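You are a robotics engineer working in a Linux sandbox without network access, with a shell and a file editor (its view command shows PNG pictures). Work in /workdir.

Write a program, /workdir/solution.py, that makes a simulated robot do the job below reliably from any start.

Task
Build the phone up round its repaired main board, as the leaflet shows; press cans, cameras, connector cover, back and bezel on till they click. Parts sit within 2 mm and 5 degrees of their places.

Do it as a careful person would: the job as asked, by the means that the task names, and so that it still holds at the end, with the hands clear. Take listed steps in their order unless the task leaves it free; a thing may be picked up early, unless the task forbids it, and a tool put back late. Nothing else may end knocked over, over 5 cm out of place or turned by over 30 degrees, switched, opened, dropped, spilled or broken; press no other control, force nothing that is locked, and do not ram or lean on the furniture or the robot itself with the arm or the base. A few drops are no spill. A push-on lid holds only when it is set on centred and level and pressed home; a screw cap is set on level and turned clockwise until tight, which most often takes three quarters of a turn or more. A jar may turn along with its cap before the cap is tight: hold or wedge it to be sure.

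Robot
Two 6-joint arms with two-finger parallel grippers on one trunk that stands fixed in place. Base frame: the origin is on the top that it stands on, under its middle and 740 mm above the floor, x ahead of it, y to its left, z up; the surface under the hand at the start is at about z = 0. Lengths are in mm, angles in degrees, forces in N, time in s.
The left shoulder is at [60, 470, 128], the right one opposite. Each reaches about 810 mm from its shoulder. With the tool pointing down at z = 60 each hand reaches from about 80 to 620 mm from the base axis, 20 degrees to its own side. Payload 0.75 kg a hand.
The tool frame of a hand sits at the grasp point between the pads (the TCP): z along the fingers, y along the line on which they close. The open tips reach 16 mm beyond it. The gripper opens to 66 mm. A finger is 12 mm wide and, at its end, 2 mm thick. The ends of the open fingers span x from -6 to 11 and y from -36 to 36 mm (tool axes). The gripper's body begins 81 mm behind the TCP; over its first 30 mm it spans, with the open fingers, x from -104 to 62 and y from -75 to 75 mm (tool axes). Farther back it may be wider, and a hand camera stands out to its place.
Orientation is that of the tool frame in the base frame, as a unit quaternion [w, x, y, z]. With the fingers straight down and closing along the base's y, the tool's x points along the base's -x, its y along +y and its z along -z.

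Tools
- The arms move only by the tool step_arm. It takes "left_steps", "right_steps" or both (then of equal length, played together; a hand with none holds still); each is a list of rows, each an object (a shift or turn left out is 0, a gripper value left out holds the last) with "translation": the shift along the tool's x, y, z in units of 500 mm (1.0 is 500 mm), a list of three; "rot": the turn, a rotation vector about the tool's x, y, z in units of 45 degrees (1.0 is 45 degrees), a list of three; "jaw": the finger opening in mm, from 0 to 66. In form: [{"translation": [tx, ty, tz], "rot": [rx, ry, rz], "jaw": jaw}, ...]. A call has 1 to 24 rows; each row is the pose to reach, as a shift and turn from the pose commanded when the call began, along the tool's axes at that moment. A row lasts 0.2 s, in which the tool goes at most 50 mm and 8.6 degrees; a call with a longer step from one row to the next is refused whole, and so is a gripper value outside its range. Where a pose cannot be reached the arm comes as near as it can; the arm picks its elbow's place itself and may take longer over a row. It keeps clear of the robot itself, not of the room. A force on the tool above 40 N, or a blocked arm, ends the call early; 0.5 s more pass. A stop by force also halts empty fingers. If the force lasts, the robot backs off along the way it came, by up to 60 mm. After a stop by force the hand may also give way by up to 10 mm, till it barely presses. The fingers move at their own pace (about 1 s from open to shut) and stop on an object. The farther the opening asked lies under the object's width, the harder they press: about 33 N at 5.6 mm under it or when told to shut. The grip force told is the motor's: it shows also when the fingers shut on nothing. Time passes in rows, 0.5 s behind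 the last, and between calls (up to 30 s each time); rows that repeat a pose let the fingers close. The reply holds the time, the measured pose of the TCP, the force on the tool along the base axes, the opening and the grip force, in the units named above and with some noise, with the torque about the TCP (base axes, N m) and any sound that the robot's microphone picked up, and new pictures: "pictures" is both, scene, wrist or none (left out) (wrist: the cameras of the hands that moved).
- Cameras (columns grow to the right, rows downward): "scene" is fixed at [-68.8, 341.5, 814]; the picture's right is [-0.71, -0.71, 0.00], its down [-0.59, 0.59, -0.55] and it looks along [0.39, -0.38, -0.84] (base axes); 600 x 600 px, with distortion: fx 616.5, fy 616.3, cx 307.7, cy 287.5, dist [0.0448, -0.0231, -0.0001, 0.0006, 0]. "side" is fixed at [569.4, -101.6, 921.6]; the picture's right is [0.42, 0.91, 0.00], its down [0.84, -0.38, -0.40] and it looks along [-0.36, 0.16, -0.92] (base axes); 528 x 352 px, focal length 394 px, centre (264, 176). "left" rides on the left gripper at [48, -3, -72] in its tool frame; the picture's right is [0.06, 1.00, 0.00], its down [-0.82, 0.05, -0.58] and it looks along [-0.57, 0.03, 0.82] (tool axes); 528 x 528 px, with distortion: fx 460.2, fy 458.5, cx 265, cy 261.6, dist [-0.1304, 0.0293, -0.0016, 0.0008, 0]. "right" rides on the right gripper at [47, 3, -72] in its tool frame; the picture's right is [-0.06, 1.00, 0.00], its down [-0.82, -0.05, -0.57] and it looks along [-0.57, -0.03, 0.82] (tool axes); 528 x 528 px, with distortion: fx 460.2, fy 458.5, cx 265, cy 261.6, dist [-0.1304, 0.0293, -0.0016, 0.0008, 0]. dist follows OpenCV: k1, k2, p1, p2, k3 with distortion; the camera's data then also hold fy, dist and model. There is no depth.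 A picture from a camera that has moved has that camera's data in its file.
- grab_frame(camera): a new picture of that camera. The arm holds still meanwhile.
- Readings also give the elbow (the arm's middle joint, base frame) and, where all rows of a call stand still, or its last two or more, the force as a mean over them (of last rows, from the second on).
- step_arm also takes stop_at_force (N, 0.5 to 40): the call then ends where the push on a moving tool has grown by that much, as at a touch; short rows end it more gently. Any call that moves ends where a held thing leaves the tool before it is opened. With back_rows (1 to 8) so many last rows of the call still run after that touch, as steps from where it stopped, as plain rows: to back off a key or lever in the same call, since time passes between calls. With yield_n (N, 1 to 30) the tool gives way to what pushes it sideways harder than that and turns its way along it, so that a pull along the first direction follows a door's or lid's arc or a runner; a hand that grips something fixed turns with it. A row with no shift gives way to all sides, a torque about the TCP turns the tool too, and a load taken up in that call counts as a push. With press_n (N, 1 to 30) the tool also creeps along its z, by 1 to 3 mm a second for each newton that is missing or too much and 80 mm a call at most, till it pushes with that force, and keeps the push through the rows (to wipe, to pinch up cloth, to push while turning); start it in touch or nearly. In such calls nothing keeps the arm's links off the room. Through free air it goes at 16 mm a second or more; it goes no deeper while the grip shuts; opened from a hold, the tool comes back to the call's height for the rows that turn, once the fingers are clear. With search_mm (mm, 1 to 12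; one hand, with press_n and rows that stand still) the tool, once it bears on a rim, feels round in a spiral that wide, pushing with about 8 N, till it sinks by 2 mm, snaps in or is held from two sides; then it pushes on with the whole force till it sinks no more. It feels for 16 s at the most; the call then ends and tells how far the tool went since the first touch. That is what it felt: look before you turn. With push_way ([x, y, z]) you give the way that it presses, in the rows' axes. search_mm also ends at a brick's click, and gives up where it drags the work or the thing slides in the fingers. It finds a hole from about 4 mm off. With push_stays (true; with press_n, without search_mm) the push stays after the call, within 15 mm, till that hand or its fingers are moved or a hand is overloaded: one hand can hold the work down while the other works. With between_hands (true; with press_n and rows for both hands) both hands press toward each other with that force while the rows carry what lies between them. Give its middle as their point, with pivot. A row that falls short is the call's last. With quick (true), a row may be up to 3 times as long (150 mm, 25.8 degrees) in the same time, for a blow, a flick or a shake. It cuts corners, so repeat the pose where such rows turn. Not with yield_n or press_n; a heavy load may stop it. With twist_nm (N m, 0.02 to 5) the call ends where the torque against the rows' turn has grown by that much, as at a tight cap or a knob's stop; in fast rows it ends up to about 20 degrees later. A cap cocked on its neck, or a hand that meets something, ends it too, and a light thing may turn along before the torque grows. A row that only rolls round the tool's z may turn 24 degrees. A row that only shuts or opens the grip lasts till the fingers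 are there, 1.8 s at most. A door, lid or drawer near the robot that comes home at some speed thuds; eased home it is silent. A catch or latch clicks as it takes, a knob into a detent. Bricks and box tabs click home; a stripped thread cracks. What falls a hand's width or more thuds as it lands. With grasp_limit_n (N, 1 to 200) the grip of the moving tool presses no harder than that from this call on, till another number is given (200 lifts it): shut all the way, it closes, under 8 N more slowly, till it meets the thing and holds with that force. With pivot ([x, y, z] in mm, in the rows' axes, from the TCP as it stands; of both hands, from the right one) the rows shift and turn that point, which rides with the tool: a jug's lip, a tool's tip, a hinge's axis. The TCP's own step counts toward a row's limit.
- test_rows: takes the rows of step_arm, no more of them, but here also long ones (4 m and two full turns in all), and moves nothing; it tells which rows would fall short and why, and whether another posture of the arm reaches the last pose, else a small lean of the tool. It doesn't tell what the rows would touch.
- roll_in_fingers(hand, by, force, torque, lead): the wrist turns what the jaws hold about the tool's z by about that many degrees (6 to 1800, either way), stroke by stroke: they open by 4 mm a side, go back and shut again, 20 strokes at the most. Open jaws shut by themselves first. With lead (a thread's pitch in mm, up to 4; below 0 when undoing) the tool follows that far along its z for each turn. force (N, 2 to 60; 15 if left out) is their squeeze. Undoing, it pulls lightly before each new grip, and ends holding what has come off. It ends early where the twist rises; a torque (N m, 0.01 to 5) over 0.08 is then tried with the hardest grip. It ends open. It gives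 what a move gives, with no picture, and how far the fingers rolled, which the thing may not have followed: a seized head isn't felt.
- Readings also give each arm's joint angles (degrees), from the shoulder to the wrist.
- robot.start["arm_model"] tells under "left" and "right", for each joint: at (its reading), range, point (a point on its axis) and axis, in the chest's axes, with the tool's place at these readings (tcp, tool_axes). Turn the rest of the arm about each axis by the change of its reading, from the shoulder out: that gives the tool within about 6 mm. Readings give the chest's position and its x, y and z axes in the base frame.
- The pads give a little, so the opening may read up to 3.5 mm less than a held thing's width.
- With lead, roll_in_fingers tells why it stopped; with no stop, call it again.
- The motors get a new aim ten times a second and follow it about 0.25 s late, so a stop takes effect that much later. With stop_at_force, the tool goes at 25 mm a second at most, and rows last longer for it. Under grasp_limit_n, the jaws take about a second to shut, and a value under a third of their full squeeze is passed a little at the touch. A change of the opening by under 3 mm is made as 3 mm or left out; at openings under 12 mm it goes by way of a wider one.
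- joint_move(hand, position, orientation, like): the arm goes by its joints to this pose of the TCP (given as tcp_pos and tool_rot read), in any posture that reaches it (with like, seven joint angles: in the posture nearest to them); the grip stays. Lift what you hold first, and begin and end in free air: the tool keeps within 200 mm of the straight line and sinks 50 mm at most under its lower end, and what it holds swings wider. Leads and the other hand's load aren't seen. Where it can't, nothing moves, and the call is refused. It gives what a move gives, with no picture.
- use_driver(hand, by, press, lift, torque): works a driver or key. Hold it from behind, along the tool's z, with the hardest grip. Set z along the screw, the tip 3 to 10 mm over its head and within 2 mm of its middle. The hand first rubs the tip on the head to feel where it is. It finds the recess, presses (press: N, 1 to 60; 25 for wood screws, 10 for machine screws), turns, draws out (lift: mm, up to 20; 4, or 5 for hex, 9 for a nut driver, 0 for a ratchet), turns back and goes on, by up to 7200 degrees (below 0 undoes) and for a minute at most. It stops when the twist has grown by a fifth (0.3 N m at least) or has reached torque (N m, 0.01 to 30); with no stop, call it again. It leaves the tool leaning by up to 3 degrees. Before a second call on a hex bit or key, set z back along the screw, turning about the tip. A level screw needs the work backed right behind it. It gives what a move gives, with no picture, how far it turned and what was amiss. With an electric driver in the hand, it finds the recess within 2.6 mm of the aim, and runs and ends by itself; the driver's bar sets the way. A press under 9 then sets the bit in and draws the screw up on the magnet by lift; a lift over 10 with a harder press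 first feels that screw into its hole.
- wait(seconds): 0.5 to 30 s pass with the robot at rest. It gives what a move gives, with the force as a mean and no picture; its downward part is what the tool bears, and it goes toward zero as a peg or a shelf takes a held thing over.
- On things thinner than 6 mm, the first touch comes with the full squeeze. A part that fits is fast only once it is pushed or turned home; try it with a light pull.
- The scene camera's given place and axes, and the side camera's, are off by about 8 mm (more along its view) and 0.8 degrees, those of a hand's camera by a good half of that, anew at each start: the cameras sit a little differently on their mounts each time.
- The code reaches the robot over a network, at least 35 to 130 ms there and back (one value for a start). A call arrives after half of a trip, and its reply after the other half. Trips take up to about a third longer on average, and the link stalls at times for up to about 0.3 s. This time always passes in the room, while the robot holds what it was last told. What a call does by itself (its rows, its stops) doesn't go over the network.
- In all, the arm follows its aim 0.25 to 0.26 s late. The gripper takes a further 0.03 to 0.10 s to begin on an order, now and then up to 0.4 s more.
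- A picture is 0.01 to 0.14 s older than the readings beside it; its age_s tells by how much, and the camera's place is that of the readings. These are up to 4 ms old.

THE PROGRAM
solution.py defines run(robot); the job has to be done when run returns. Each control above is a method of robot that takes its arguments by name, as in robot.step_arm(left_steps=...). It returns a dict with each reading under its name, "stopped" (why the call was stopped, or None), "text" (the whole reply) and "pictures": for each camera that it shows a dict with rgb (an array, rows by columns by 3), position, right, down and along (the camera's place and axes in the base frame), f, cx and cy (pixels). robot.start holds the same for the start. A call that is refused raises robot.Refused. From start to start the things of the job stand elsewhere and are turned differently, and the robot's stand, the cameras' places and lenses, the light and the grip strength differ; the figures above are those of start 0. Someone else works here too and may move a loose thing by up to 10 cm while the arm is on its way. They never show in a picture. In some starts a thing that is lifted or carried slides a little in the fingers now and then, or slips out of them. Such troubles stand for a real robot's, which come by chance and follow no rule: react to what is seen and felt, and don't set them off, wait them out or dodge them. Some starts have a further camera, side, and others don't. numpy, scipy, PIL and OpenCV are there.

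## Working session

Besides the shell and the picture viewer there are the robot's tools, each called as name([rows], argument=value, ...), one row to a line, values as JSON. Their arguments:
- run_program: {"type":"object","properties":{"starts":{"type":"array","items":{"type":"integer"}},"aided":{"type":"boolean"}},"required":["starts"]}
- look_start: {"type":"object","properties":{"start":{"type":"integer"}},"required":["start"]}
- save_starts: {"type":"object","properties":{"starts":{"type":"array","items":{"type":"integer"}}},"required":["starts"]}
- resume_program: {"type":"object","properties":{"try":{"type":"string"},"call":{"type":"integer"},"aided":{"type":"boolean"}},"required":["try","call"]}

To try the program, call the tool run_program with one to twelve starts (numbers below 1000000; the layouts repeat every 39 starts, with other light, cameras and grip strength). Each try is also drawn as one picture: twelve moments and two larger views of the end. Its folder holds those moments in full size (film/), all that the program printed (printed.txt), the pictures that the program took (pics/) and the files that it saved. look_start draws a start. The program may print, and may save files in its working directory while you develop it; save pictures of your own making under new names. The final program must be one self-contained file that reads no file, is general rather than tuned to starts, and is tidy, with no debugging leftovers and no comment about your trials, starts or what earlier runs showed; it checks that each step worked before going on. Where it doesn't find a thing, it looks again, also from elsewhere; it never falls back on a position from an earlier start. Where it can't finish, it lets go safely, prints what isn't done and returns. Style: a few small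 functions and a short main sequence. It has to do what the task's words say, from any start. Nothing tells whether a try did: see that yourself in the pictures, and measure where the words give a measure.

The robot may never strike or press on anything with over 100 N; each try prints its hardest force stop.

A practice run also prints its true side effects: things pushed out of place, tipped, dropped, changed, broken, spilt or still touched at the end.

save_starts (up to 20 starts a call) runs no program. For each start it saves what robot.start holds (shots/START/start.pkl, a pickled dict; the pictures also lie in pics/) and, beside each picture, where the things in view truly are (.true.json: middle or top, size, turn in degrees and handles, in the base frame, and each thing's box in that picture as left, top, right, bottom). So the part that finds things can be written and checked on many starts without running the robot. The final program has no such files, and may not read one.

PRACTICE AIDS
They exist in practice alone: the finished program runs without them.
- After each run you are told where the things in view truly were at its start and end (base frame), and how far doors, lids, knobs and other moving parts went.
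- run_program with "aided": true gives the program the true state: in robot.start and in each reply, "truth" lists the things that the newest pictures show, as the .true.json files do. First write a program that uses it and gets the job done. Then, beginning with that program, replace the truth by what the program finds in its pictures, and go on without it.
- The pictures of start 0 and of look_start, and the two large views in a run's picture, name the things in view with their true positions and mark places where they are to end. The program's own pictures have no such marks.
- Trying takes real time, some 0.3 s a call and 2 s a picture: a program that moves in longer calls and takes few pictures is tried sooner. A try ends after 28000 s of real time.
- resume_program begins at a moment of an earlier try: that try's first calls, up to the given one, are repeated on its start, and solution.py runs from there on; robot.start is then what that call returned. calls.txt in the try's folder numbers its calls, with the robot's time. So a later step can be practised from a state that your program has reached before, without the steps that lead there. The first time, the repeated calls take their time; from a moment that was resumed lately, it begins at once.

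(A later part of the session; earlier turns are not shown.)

```bash
cd /workdir && cat src/35_models.py src/40_kin.py src/50_arm.py
```

```text
# ---------------------------------------------------------------- the kit (mm; y runs to the phone's top)

TABLE, MAT, PINK, WHITE = (90, 115, 95), (200, 195, 180), (185, 112, 122), (232, 230, 222)
STEEL, SHINY, TIN, FLOOR = (140, 140, 142), (185, 183, 178), (140, 140, 135), (92, 96, 100)
DARK, BLACK, GREY, LENS = (42, 42, 42), (22, 22, 22), (80, 80, 82), (30, 35, 65)
BLUE, NAVY, TEAL, CYAN = (45, 60, 175), (35, 58, 90), (40, 80, 88), (50, 138, 143)
GOLD, ORANGE, RED, GREEN = (190, 140, 40), (205, 125, 40), (200, 45, 50), (85, 130, 95)
METALS = STEEL, SHINY, TIN, GOLD
GLEAMS = 1, 1.35, 1.8  # how much brighter metal may look, where it mirrors the light
BOTH = (-1, 1)


def box(w, h, top, colour, x=0, y=0, r=0):
    return x, y, w, h, r, top, colour


def disc(d, top, colour, x=0, y=0):
    return x, y, d, d, d / 2, top, colour


JIG = Body(0, [
    box(111.7, 195.7, 8, STEEL, r=8), box(51, 128, 22, BLACK),
    *[disc(7.2, 9.8, SHINY, 46 * u, 86 * v) for u in BOTH for v in BOTH],
    *[box(7, 13.5, 24.7, BLUE, 36.2 * u, y, .8) for u in BOTH for y in (62, -12)],
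    *[box(35.5, 9.2, 26.2, BLUE, 0, 79.2 * v, .8) for v in BOTH]])
FRAME = Body(22.5, [
    box(63.5, 147.3, 31.4, TEAL, r=5.4), box(57.5, 141.3, 25.1, FLOOR, r=3.3),
    *[box(21.8, 9, 27.3, DARK, 18 * u, 66.2) for u in BOTH], box(57.5, 1.5, 27.3, DARK, y=61.9),
    *[box(57.5, 1.5, top, DARK, y=y) for y, top in ((20.8, 30.3), (-33.7, 30.2), (-50.5, 27.3))],
    *[box(1.4, 54.5, 30.3, DARK, 28.2 * u, -6.45) for u in BOTH], box(1.5, 20, 27.3, DARK, -5.25, -60.7),
    disc(14.3, 26.4, DARK, -17, -42.1), disc(10.5, 25.1, FLOOR, -17, -42.1),
    box(22.6, 15.3, 27.7, SHINY, 16.3, -42.2)])
SHAPES = {
    "main board": [
        box(56.7, 38, 1.5, NAVY, r=2), box(7.1, 11.2, 4.7, GREY, 21.5, 12.5, .5),
        box(15, 15, 1.9, SHINY, -19, 8.9), box(13.2, 13.2, 1.6, NAVY, -19, 8.9),
        box(12.5, 12.5, 1.9, SHINY, -19, -8.1), box(10.7, 10.7, 1.6, NAVY, -19, -8.1),
        box(6.4, 2.2, 1.8, GOLD, -19, 8.9), box(5.1, 2.2, 1.8, GOLD, -19, -8.1),
        box(17.9, 20, 2.1, SHINY, 1, 5), box(15.6, 17.6, 2, DARK, 1, 5),
        box(9.9, 11.9, 2.1, SHINY, 20, -4), box(7.6, 9.6, 2, DARK, 20, -4),
        box(17.8, 4.9, 2.1, GOLD, 1, -13.5), box(15.6, 2.6, 2, DARK, 1, -13.5)],
    "large can": [box(19.9, 22, 2.4, TIN), *[disc(1, 2.4, DARK, 5 * u, 6 * v) for u in BOTH for v in BOTH]],
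    "small can": [box(11.8, 14, 2.4, TIN), disc(1, 2.4, DARK)],
    "large camera": [box(12.4, 12.4, 3.6, DARK), box(12.2, 12.2, 3.8, TIN), disc(9.4, 4.1, DARK)],
    "small camera": [box(10, 10, 3.3, DARK), box(9.8, 9.8, 3.5, GOLD), disc(7.5, 3.9, DARK)],
    "connector cover": [box(20, 6.9, 2.2, ORANGE)],
    "coin motor": [disc(9.7, 3.5, TIN), disc(7.1, 3.6, RED)],
    "earpiece": [box(12.7, 6.8, 3.8, SHINY), box(9.5, 3.5, 3.9, DARK)],
    "charging board": [box(32.5, 18.7, .9, GREEN, r=2.2), box(8.5, 6.8, 3.5, SHINY, -11, -5.2, 1),
                       box(11.1, 4, 1.2, DARK, 7, 4.1)],
    "loudspeaker": [box(21.9, 18.5, 4.7, DARK, r=2.8), box(15.1, 11.2, 4.9, TIN), box(11, 7, 5, GREY)],
    "battery": [box(53, 51.5, 4.1, WHITE, r=1.5), box(52.7, 7.7, 4.1, GOLD, y=21.6)],
    "coil plate": [box(53.7, 51.8, .7, DARK, r=1), disc(43.6, .9, ORANGE), disc(19.7, .9, DARK)],
    "SIM carrier": [box(23.2, 13, 1.4, TIN, -1, r=2), box(12.4, 9, 1.5, WHITE, -1), box(7.9, 6.3, 1.5, GOLD, -1.6),
                    box(2.4, 14.9, 2.2, TEAL, 11.3)],
    "back": [box(60.3, 144.4, 1, CYAN, r=5), disc(8.8, 1, DARK, -19, 50.3), disc(7, 1, DARK, -19, 33.3)],
    "bezel": [box(16.8, 32.9, 2.1, BLACK, r=2.6), disc(12.2, 2.4, TIN, y=8.5), disc(9.7, 2.4, LENS, y=8.5),
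              disc(9, 2.4, TIN, y=-8.5), disc(6.5, 2.4, LENS, y=-8.5)]}
# Per hand: the width of its mat, and for each part its place on the mat and the size of its rest.
RESTS = {
    "left": (169.9, {
        "main board": (-35, -85, 41, 18), "earpiece": (48, 35, 7.8, 15.8), "coin motor": (45, -85, 15.9, 6.8),
        "loudspeaker": (-40, 90, 27.9, 9.9), "charging board": (30, 90, 39.9, 9.9),
        "large can": (-45, -20, 27.9, 10.8), "small can": (0, -20, 19.8, 7.9),
        "connector cover": (48, -20, 8.8, 15.8), "large camera": (-45, 35, 17.8, 7.8),
        "small camera": (0, 35, 15.8, 6.8)}),
    "right": (189.9, {
        "back": (45, -30, 30, 100), "battery": (-50, -80, 31, 31), "coil plate": (-50, 0, 31, 31),
        "SIM carrier": (-62, 85, 14.8, 21.8), "bezel": (10, 90, 8.9, 39.8)})}
REST_TOP = 13
MATS = {side: Body(0, [box(width, 249.9, 5, MAT, r=6.3),
                       *[box(w, h, REST_TOP, PINK, x, y, .5) for x, y, w, h in rests.values()]])
        for side, (width, rests) in RESTS.items()}
BODIES = {name: Body(0, shapes) for name, shapes in SHAPES.items()}


# ---------------------------------------------------------------- the arms

UPPER_ARM, FOREARM, HAND, CRANK = 305.9, 300, 199.8, 11.3
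WIDE = 66.
SIGN = {"left": -1, "right": 1}
FLANGE = turn("y", 90)
DOWN = turn("y", 180)
LOWEST, HIGHEST = np.array([-170, -60, 21, -170, 8, -170]), np.array([170, 68, 165, 170, 123, 170])
STIFFNESS = np.array([250, 265, 227, 80, 80, 40])  # N m a radian
OFFSETS = [(.2, .2, 1.2), (.2, .7, .2), (.2, 1.5, .2), (3, .2, .2), (.2, 2.5, .2), (.2, .2, 3)]


def links(side, q):
    s = SIGN[side]
    return [pose((60, -470 * s, 128), turn("z", s * q[0])), pose(rot=turn("y", q[1] + CRANK - 90)),
            pose((UPPER_ARM, 0, 0), turn("y", q[2] - CRANK)), pose((FOREARM, 0, 0), turn("x", s * q[3])),
            pose(rot=turn("y", q[4])), pose((HAND, 0, 0), turn("x", s * q[5]) @ FLANGE)]


def forward(side, q):
    return np.linalg.multi_dot(links(side, q))


def backward(side, T):
    """The joint angles for a pose of the tool."""
    s = SIGN[side]
    wrist = carry(T, (0, 0, -HAND)) - (60, -470 * s, 128)
    span = min(norm(wrist), UPPER_ARM + FOREARM - .01)
    heading, bend, up = np.degrees([
        np.arctan2(wrist[1], wrist[0]),
        np.arccos((span ** 2 - UPPER_ARM ** 2 - FOREARM ** 2) / (2 * UPPER_ARM * FOREARM)),
        np.arcsin(unit(wrist)[2]) + np.arccos((UPPER_ARM ** 2 + span ** 2 - FOREARM ** 2) / (2 * UPPER_ARM * span))])
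    hand = (turn("z", heading) @ turn("y", bend - up)).T @ T[:3, :3] @ FLANGE.T
    a, b, c = Rotation.from_matrix(hand).as_euler("XYX", degrees=True)
    return np.array([s * heading, 90 - CRANK - up, bend + CRANK, s * a, b, s * c])



def sag(q):
    """How far the arm's weight bends each joint."""
    upper, fore = np.sin(np.radians([q[1] + CRANK, q[1] + q[2]]))
    return np.array([0, 1.13 * upper + .8 * fore, .33 * fore, 0, .08, 0])


def band(q):
    """How far each joint's friction lets it trail its aim."""
    return np.array([.14, .45 + .45 * sag(q)[1], .33, .17, .28, .16])


# A finger's outline near its tip, from the middle of the tip's edge: far side, tip, near side.
FINGER = np.array([[(-5.9, .2, -2.4), (-24.5, 5.4, -53)], [(3.4, 0, 0), (-3.4, -.1, 0)],
                   [(9.6, 12.25, -23.85), (5.3, 2.5, -1.9)]])
FINGER_HULL = np.array([(-5.6, -.6, .6), (5.5, -.6, .6), (5.5, 2.2, .6), (-30, 6, -64), (15.5, 23, -48),
                        (-30, 70, -64), (15.5, 70, -48)])
TIPS = pose((3, 0, 17.3))
FINE, IDLE = [0, 2, 4], [1, 3, 5]
PARKED = backward("left", pose((250, 380, 217), DOWN))


class Arm:
    """Moves the fingertips to true poses, by a model of the arm that the pictures keep correcting."""

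    def __init__(self, robot, world, side):
        self.robot, self.world, self.side = robot, world, side
        self.shoulder = links(side, np.zeros(6))[0][:2, 3]
        self.joints = [f"{side} joint {k}" for k in range(6)]
        self.tool, self.tips, self.camera = f"{side} tool", f"{side} tips", f"{side} camera"
        world.put(side, None, np.eye(4), (2, 2, 2, .3, .3, .3))
        for joint, parent, offset in zip(self.joints, [side] + self.joints, OFFSETS):
            world.put(joint, parent, np.eye(4), (1, 1, 1, *offset))
        self.q, self.clicks = None, 0
        self.take(robot.start)
        self.aim, self.ordered, self.jaw = self.q, self.order(self.q), self.opening
        view = View(robot.start["pictures"][side])
        world.put(self.camera, self.tool, inv(forward(side, self.q)) @ view.given, (3.3, 3.3, 6, .4, .4, .4))
        world.put(self.tips, self.tool, TIPS, (1, .3, 1.5, .1, .2, .1))
        self.see_fingers(view)

    def note(self, tool):
        """Note a reading of the tool's pose."""
        q = backward(self.side, tool)
        moved, self.q = np.zeros(6) if self.q is None else np.abs(q - self.q), q
        for joint, link, offset, way in zip(self.joints, links(self.side, q), OFFSETS, moved):
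            self.world.nominal[joint] = link
            self.world.loosen(joint, np.r_[0, 0, 0, np.greater(offset, .2) * .008 * way ** .5])
        self.world.put(self.tool, self.joints[-1], np.eye(4), (.1, .1, .1, .05, .05, .05))

    def take(self, reply):
        turned = Rotation.from_quat(reply[self.side + "_tool_rot"], scalar_first=True).as_matrix()
        self.note(pose(reply[self.side + "_tcp_pos"], turned))
        self.reply, self.opening = reply, reply[self.side + "_opening"]
        for sound in re.findall("snap|click|pop", " ".join(re.findall("heard.*", reply.get("text", "")))):
            self.clicks += -1 if sound == "pop" else 1

    def picture(self):
        self.play([self.aim], pictures="wrist")
        return View(self.reply["pictures"][self.side])

    def see(self):
        """A picture from this hand, with the fingers blanked out."""
        view = self.picture()
        for hull in self.both(FINGER_HULL):
            uv = view.pixels(carry(self.world.at(self.tips, self.camera), hull))
            cv2.fillConvexPoly(view.clear, cv2.convexHull(uv.astype(np.int32)), 0)
        return view

    def both(self, points, opening=None):
        """Points of one finger, for both fingers."""
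        moved = points + (0, (self.opening if opening is None else opening) / 2, 0)
        return np.array([moved, moved * (1, -1, 1)])

    def see_fingers(self, view):
        """Learn where the fingers are before the camera. Tells whether they stood out from the ground well enough."""
        T = self.world.at(self.tips, self.camera)
        one, other = carry(T, self.both(FINGER))
        start, end = np.r_[one, other[:, ::-1]].transpose(1, 0, 2)
        points = np.linspace(start, end, 14).reshape(-1, 3)
        aside = view.aside(points, np.tile(end - start, (14, 1)))
        fit = Edges(view, T, points, aside, np.full(points.shape, 40.)).fit(T, self.world.doubt(self.tips, self.camera))
        if fit.share > .72:
            self.world.correct(self.tips, self.camera, fit)
        return fit.share > .72

    def reached(self, q):
        """Where the tips truly are at these joint readings."""
        T = self.world.at(self.side)
        for joint, link in zip(self.joints, links(self.side, q)):
            T = T @ link @ self.world.error[joint]
        return T @ self.world.at(self.tips, self.joints[-1])

    def angles(self, goal):
        """The joint readings at which the tips truly have this pose, or None if it is out of reach."""
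        q = plain = backward(self.side, goal @ inv(TIPS))
        for _ in range(4):
            q = q + plain - backward(self.side, self.reached(q) @ inv(TIPS))
        good = (q > LOWEST).all() and (q < HIGHEST).all() and norm((self.reached(q) - goal)[:3, 3]) < .3
        return q if good else None

    def order(self, aim):
        """The pose to command for the joints to rest at these angles."""
        return forward(self.side, aim - sag(aim))

    def arrive(self, aim, reply):
        self.take(reply)
        self.aim = self.q if reply["stopped"] else aim
        self.ordered = self.order(self.aim)
        if reply["stopped"]:
            raise Trouble(reply["stopped"].split(";")[0])

    def swing(self, aim):
        """Go to these joint angles through free air; this also fixes the pose from which later rows count."""
        T = self.order(aim)
        self.arrive(aim, self.robot.joint_move(
            hand=self.side, position=list(T[:3, 3]), like=list(np.insert(aim, 2, 0)),
            orientation=list(Rotation.from_matrix(T[:3, :3]).as_quat(scalar_first=True))))

    def play(self, stations, pace=20, **options):
        """Aim the joints at each set of angles in turn, in rows of at most pace mm."""
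        path, jaw = [], float(min(self.jaw, WIDE))
        for start, end in zip([self.aim] + stations, stations):
            way = gap(forward(self.side, start), forward(self.side, end))
            path += list(np.linspace(start, end, int(max(norm(way[:3]) / pace, norm(way[3:]) / 7)) + 2)[1:])
        for aims in (path[k:k + 24] for k in range(0, len(path), 24)):
            steps = [untwist(inv(self.ordered) @ self.order(q)) for q in aims]
            rows = [{"translation": list(v[:3] / 500), "rot": list(v[3:] / 45), "jaw": jaw} for v in steps]
            self.arrive(aims[-1], self.robot.step_arm(**{self.side + "_steps": rows}, **options))

    def must_reach(self, goal):
        q = self.angles(goal)
        if q is None:
            raise Trouble(f"the {self.side} hand cannot reach there")
        return q

    def lead(self, way, gain=6):
        """How far beyond its goal each joint is aimed, to get there against its friction."""
        return np.clip(gain * way, -.9 * band(self.q), .9 * band(self.q))

    def go(self, *goals, pace=10):
        """Move the tips in straight lines through these poses; they stop within a few millimetres of the last."""
        here, q, stations = self.world.at(self.tips), self.q, []
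        for goal in goals:
            way = gap(here, goal)
            count = int(max(norm(way[:3]), 2 * norm(way[3:])) / 35) + 1
            for k in range(1, count + 1):
                before, q = q, self.must_reach(shifted(here, way * k / count))
                lead = self.lead((q - before) * count)
                stations += [before + lead, q + lead] if k == 1 else [q + lead]
            here = goal
        self.play(stations + [stations[-1], q], pace)

    def settle(self, goal, across=.25, height=.4, spin=.4, point=(0, 0, 0)):
        """Ease the tips, or a point they carry, to a pose close by. A fixed commanded orientation keeps the wrist quiet."""
        def missing():
            return carry(goal, point) - carry(self.world.at(self.tips), point)

        def near(slack):
            return norm(missing()[:2]) < across * slack and abs(missing()[2]) < height * slack

        for _ in range(6):
            if norm(missing()) < 3 and abs(gap(self.world.at(self.tips), goal)[5]) < spin:
                break
            self.go(goal, pace=5)
        rest, lever, even = self.aim, self.lever(), np.eye(6)[:, FINE]
        turns = lever[3:] @ (np.eye(6) - sag_slope(self.q))
        even[IDLE] = -solve(turns[:, IDLE], turns[:, FINE])
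        for k in range(20):
            blocked = (np.abs(rest - self.q) > band(self.q) + .45)[FINE].any()
            if blocked or near(1 + max(k - 8, 0) / 6):
                break
            miss = missing()
            miss[2] -= np.clip(miss[2], -height / 2, height / 2)
            need = np.zeros(6)
            need[FINE] = solve(lever[:3, FINE], miss)
            rest = self.slack(rest + even @ (.6 * need[FINE]))
            self.play([self.slack(rest + even @ self.lead(need, 3)[FINE])] * 2)
        self.aim = (rest + self.q) / 2 if blocked else rest

    def slack(self, aim):
        """This aim, with the shoulder's kept within its friction, as it would break loose with a jerk."""
        return np.r_[aim[0], np.clip(aim[1], *self.q[1] + np.array([-.6, .8]) * band(self.q)[1]), aim[2:]]

    def push(self, q, force):
        """Bend the joints so that the tips, which touch something at these readings, push on it with this force."""
        bend = np.degrees(force @ np.degrees(self.lever()[:3]) / 1000 / STIFFNESS)
        self.play([q + bend + self.lead(bend, 1)] * 2, 3)

    def withdraw(self):
        """Rise clear of the work, whatever came before."""
        here = self.world.at(self.tips)
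        inward = unit(self.shoulder - here[:2, 3])
        clear = flat(*inward * 15, max(80 - here[2, 3], 0)) @ here
        self.play([self.q + backward(self.side, goal @ inv(TIPS)) - backward(self.side, here @ inv(TIPS))
                   for goal in (flat(z=min(20, (clear - here)[2, 3])) @ here, clear)], 8)
        self.swing(self.aim)

    def park(self):
        if self.aim is not PARKED:
            self.withdraw()
            self.swing(PARKED)

    def lever(self):
        """How a degree of each joint moves the tips."""
        here = self.reached(self.q)
        return np.stack([gap(here, self.reached(self.q + e / 100)) * 100 for e in np.eye(6)], 1)

    def grip(self, jaw, rows=3, **options):
        self.jaw = jaw
        self.play([self.aim] * rows, **options)


def sag_slope(q):
    return np.stack([sag(q + e) - sag(q) for e in np.eye(6)], 1)


def gap(here, there):
    """The shift and the turn from one pose to another, in the base's axes."""
    return np.r_[(there - here)[:3, 3], untwist(there @ inv(here))[3:]]


def shifted(here, way):
    """The pose that lies this gap away."""
    return pose(here[:3, 3] + way[:3], twist(way)[:3, :3] @ here[:3, :3])
```

```bash
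cd /workdir && cat src/60_bench.py src/65_find.py
```

```text
# ---------------------------------------------------------------- the bench

SEEN = .45  # the share of a thing's edges that must meet the picture
BASES = {"jig": 22, "left mat": 10, "right mat": 10}  # with the height of what shows of each
# Spreads of a pose: along x, y and z, then about them.
ROUGH = 40, 40, .3, .05, .05, 10
STIRRED = .2, .2, 0, 0, 0, .2


def facing(yaw, pitch=0):
    """Fingers down, turned about the vertical and leaning about the line on which they close."""
    return turn("z", yaw) @ turn("y", pitch) @ DOWN


class Bench:
    """The arms and all that is known of the things before them."""

    def __init__(self, robot):
        self.robot, self.world, self.bodies = robot, World(), {}
        self.arms = {side: Arm(robot, self.world, side) for side in SIGN}
        self.arm, self.view = self.arms["left"], None  # the one at work, and its newest picture
        self.fast = set()  # the parts that have been pushed home
        self.add("jig", JIG, None, np.eye(4), np.zeros(6))
        self.add("frame", FRAME, "jig", np.eye(4), (.4, .4, .1, .1, .1, .3))
        for side, (_, rests) in RESTS.items():
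            self.add(side + " mat", MATS[side], None, np.eye(4), np.zeros(6))
            for name, rest in rests.items():
                self.add(name, BODIES[name], side + " mat", flat(*rest[:2], REST_TOP), (.7, .7, .1, .3, .3, 1.5))

    def add(self, name, body, parent, T, spread):
        self.bodies[name] = body
        self.world.put(name, parent, T, spread)

    def use(self, arm):
        """Work with this arm from now on, with the other out of its way."""
        if arm is not self.arm:
            self.arm.park()
        self.arm = arm
        return arm

    def nearest(self, point):
        return min(self.arms.values(), key=lambda arm: norm(arm.shoulder - point[:2]))

    def under(self, name):
        """The things on which this one rests, from the bottom up, and itself."""
        return [other for other, _ in self.world.chain(name)[1:]]

    def sunk(self, points, but):
        """How deep each point lies in the things on the bench, apart from one."""
        depth = -points[:, 2]
        for name in self.bodies.keys() - self.upon(but):
            body, local = self.bodies[name], carry(inv(self.world.at(name)), points)
            depth = np.maximum(depth, body.tops[body.at(local[:, :2])] - local[:, 2])
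        return depth

    def upon(self, name):
        """This thing and all that it carries."""
        return [other for other in self.bodies if name in dict(self.world.chain(other))]

    def fit(self, name, T=None, doubt=None):
        """Fit a thing to the newest picture, by default from where it is thought to be."""
        camera = self.arm.camera
        scene = {other: (body, self.world.at(other, camera)) for other, body in self.bodies.items()}
        if T is None:
            T, doubt = scene[name][1], self.world.doubt(name, camera)
        scene.update({other: (self.bodies[other], T @ self.world.at(other, name)) for other in self.upon(name)})
        fits = [self.view.edges(self.bodies[name], T, scene.values(), gleam).fit(T, doubt) for gleam in GLEAMS]
        return max(fits, key=lambda fit: np.nan_to_num(fit.share))

    def refit(self, name, rough, spread):
        """Fit a thing from a rough pose in the base frame."""
        first = self.fit(name, inv(self.world.at(self.arm.camera)) @ rough, np.diag(np.square(spread)))
        return self.fit(name, first.pose, np.diag(np.square(spread) / 16))

    def look(self, *names):
        """Correct the poses of these things by a new picture. Tells which of them were seen, and how well."""
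        self.view, seen = self.arm.see(), {}
        for name in names:
            fit = self.fit(name)
            if self.world.parent[name] == self.arm.tips and fit.share < .8:
                fit = self.follow_slide(name, fit)
            if fit.share > SEEN:
                self.world.correct(name, self.arm.camera, fit)
                seen[name] = fit.share
        return seen

    def check(self, name, spread):
        """Make sure that a thing lies where it is thought to, within about this spread."""
        for below in self.under(name)[1:-1]:
            self.world.loosen(below, STIRRED)
        self.world.loosen(name, spread)
        if name not in self.look(*self.under(name)):
            raise Trouble(f"the {name} is not where it should be")

    def follow_slide(self, name, fit):
        """A held part may have slid down between the fingers."""
        camera, slide = self.arm.camera, np.array([.2, .2, 1.5, 2, 2, .5])
        slid = self.fit(name, self.world.at(name, camera), self.world.doubt(name, camera) + np.diag(slide ** 2))
        if slid.share > max(fit.share + .15, SEEN) and slid.move[2] < -.6:
            self.world.loosen(name, slide)
            return slid
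        return fit

    def pattern(self, name):
        return plan_of([(self.bodies[other], self.world.at(other, name)) for other in self.upon(name)])

    def overlook(self):
        """Rough places of the jig and the mats, from the scene camera."""
        view = View(self.robot.grab_frame(camera="scene")["pictures"]["scene"])
        for name, height in BASES.items():
            found = view.spot(view.given, self.pattern(name), (300, 0, height), 330)[0]
            self.world.put(name, None, found @ flat(z=-height), ROUGH)

    def vantages(self, point, distance):
        """Turn the camera on a point, from one side after another."""
        for yaw in np.array([55, 18, 88]) * SIGN[self.arm.side]:
            for pitch in 10, 0, -10, -20, -30:
                rot = facing(yaw, pitch)
                q = self.arm.angles(pose(point - rot @ (np.array([-.33, 0, .94]) * distance - (-45, 0, 89)), rot))
                if q is not None and q[2] > 42:
                    self.arm.swing(q)
                    yield
                    break

    def survey(self, name):
        """Find the jig or a mat with the hand's camera, from its rough place on."""
        world, camera, height = self.world, self.arm.camera, BASES[name]
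        for _ in self.vantages(world.at(name)[:3, 3], 260):
            self.view, middle = self.arm.see(), carry(world.at(name), (0, 0, height))
            for found in self.view.spot(world.at(camera), self.pattern(name), middle, 120)[:3]:
                fit = self.refit(name, found @ flat(z=-height), (5, 5, 10, 3, 3, 3))
                if fit.share > SEEN:
                    miss = untwist(inv(fit.pose) @ world.at(name, camera))
                    if miss @ solve(world.doubt(name, camera) + np.eye(6), miss) > 16:
                        world.put(name, None, flat(*found[:2, 3], 0, yaw_of(found)), ROUGH)
                    world.correct(name, camera, fit)
                    return
        raise Trouble(f"the {name} was not found")

    def get_to_know(self):
        """Find everything, and learn how each arm truly stands to it."""
        for arm in self.arms.values():
            arm.swing(PARKED)
        self.overlook()
        for side in "right", "left":
            arm = self.use(self.arms[side])
            self.survey(side + " mat")
            arm.grip(30)
            if not any(arm.see_fingers(arm.picture()) for _ in self.vantages(self.world.at(side + " mat")[:3, 3], 260)):
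                raise Trouble("the fingers were not made out")
            arm.grip(WIDE)
            self.survey("jig")
            self.check("frame", STIRRED)


# ---------------------------------------------------------------- looking for a part that has got away

SURE = .58  # the share of its edges that must meet the picture


def grain(plan):
    """How strong the edge at each cell is and which way it runs, whichever of its sides is the lighter."""
    dx, dy = (cv2.Sobel(np.sqrt(plan), -1, *axis) / 8 for axis in ((1, 0), (0, 1)))
    return np.dstack([(dx * dx - dy * dy).sum(2), (2 * dx * dy).sum(2)]) / (dx * dx + dy * dy + .07).sum(2)[..., None]


def lookalikes(view, camera, body, middle, last):
    """Flat poses round a point at which the picture has a body's edges and colours, each with its likeness.

    Of turns that look alike, the one nearest to its last pose wins."""
    cell = np.clip(body.half.min() / 12, .55, 2)
    size = fft.next_fast_len(int((220 + 2 * norm(body.half)) / cell), True)
    grid = lattice(np.full(2, size), cell) + np.float32(middle)
    stamp = lattice(np.full(2, 2 * int(norm(body.half) / cell) + 1), cell)
    uv = view.pixels(carry(inv(camera), grid))
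    plan = view.sample(uv, cell)

    def spectrum(*layers):
        return fft.rfft2(np.float32(np.dstack(layers)).transpose(2, 0, 1), (size, size))
    picture = spectrum(grain(plan) * view.shows(uv)[..., None], tints(plan), np.square(tints(plan)).sum(2))
    likeness = []
    for yaw in range(0, 360, 6):
        shape = body.at(carry(flat(yaw=-yaw), stamp)[..., :2])
        painted = cv2.GaussianBlur(np.float32(np.where(shape[..., None], body.colours[shape], TABLE)), (0, 0), .8)
        lines, colours, area = grain(painted), tints(painted), (shape[..., None] > 0) / (shape > 0).sum()
        both = picture * spectrum(lines / norm(lines, axis=2).sum(), -2 * colours * area, area).conj()
        unlike = fft.irfft2(both[2:].sum(0), (size, size)) + (np.square(colours) * area).sum()
        likeness.append(fft.irfft2(both[:2].sum(0), (size, size)) - .5 * np.sqrt(unlike.clip(0))
                        + .05 * np.cos(np.radians(yaw - yaw_of(last))))
    likeness = np.float32(likeness)[:, :-len(stamp), :-len(stamp)]
    best, grid = likeness.max(0), grid[len(stamp) // 2:, len(stamp) // 2:]
    return [(best[i, j], flat(*grid[i, j], 6 * likeness[:, i, j].argmax()))
            for i, j in np.argwhere(best == cv2.dilate(best, np.ones((13, 13))))]


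def resting(bench, name, T):
    """The pose in which a part, at this place and turn, lies on what is under it."""
    body, level = BODIES[name], flat(*T[:2, 3], 0, yaw_of(T))
    foot = lattice((15, 15), 1 / 7).reshape(-1, 3) * (*body.half - 1.7, 0)
    foot = foot[body.at(foot[:, :2]) > 0]
    a, b, z = linprog((0, 0, 1), -(foot + (0, 0, 1)), -bench.sunk(carry(level, foot), name),
                      bounds=[(-.8, .8), (-.8, .8), (0, None)]).x
    return level @ pose((0, 0, z), Rotation.align_vectors([(-a, -b, 1)], [(0, 0, 1)])[0].as_matrix())


def lying(T):
    """The spread of a fallen part's pose; a slanting one is less sure."""
    slant = min(tilt_of(T), 10)
    return 1.5 + slant / 5, 1.5 + slant / 5, .5 + slant / 5, 2 + slant / 2, 2 + slant / 2, 5


def sightings(bench, name, middle, last):
    """Poses, best first, at which the newest picture may show a part lying round a point."""
    body, camera, scored = BODIES[name], bench.world.at(bench.arm.camera), []
    finds = [find for height in (8, 28) for find in lookalikes(bench.view, camera, body, (*middle[:2], height), last)]
    for likeness, T in sorted(finds, key=lambda find: -find[0])[:8]:
        ray = (T - camera)[:3, 3]
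        for _ in range(3):
            T = flat(*ray * (resting(bench, name, T)[2, 3] + body.tops[1] - T[2, 3]) / ray[2]) @ T
        T = resting(bench, name, T)
        fit = bench.refit(name, T, lying(T))
        if fit.share > SURE:
            scored.append((fit.share + likeness, camera @ fit.pose))
    return best_first(scored)


def confirm(bench, name, T):
    """Whether closer looks from two sides bear out that a part lies at this pose; if so, it is noted there."""
    world, votes = bench.world, 0
    ground = min(("frame", "left mat", "right mat"), key=lambda other: norm((world.at(other) - T)[:2, 3]))
    world.put(name, ground, inv(world.at(ground)) @ T, lying(T))
    for _ in bench.vantages(T[:3, 3], 135 + BODIES[name].half.max()):
        votes += 1 if bench.look(*bench.under(name)).get(name, 0) > SURE else -1
        if abs(votes) == 2:
            break
    return votes > 0


def find(bench, part):
    """Look for a part where it was last known, then round there, then all over the bench."""
    world, last = bench.world, bench.world.at(part.name)
    bench.use(bench.nearest(last[:3, 3]))
    if world.parent[part.name] and confirm(bench, part.name, last):
        return
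    for T in last, *(world.at(base) for base in sorted(BASES, key=lambda base: norm(world.at(base) - last))):
        bench.use(bench.nearest(T[:3, 3]))
        for _ in bench.vantages((*T[:2, 3], 8), 210):
            bench.look(*BASES)
            if any(confirm(bench, part.name, seen) for seen in sightings(bench, part.name, T[:3, 3], last)[:2]):
                return
    raise Hopeless(f"the {part.name} was not found")
```

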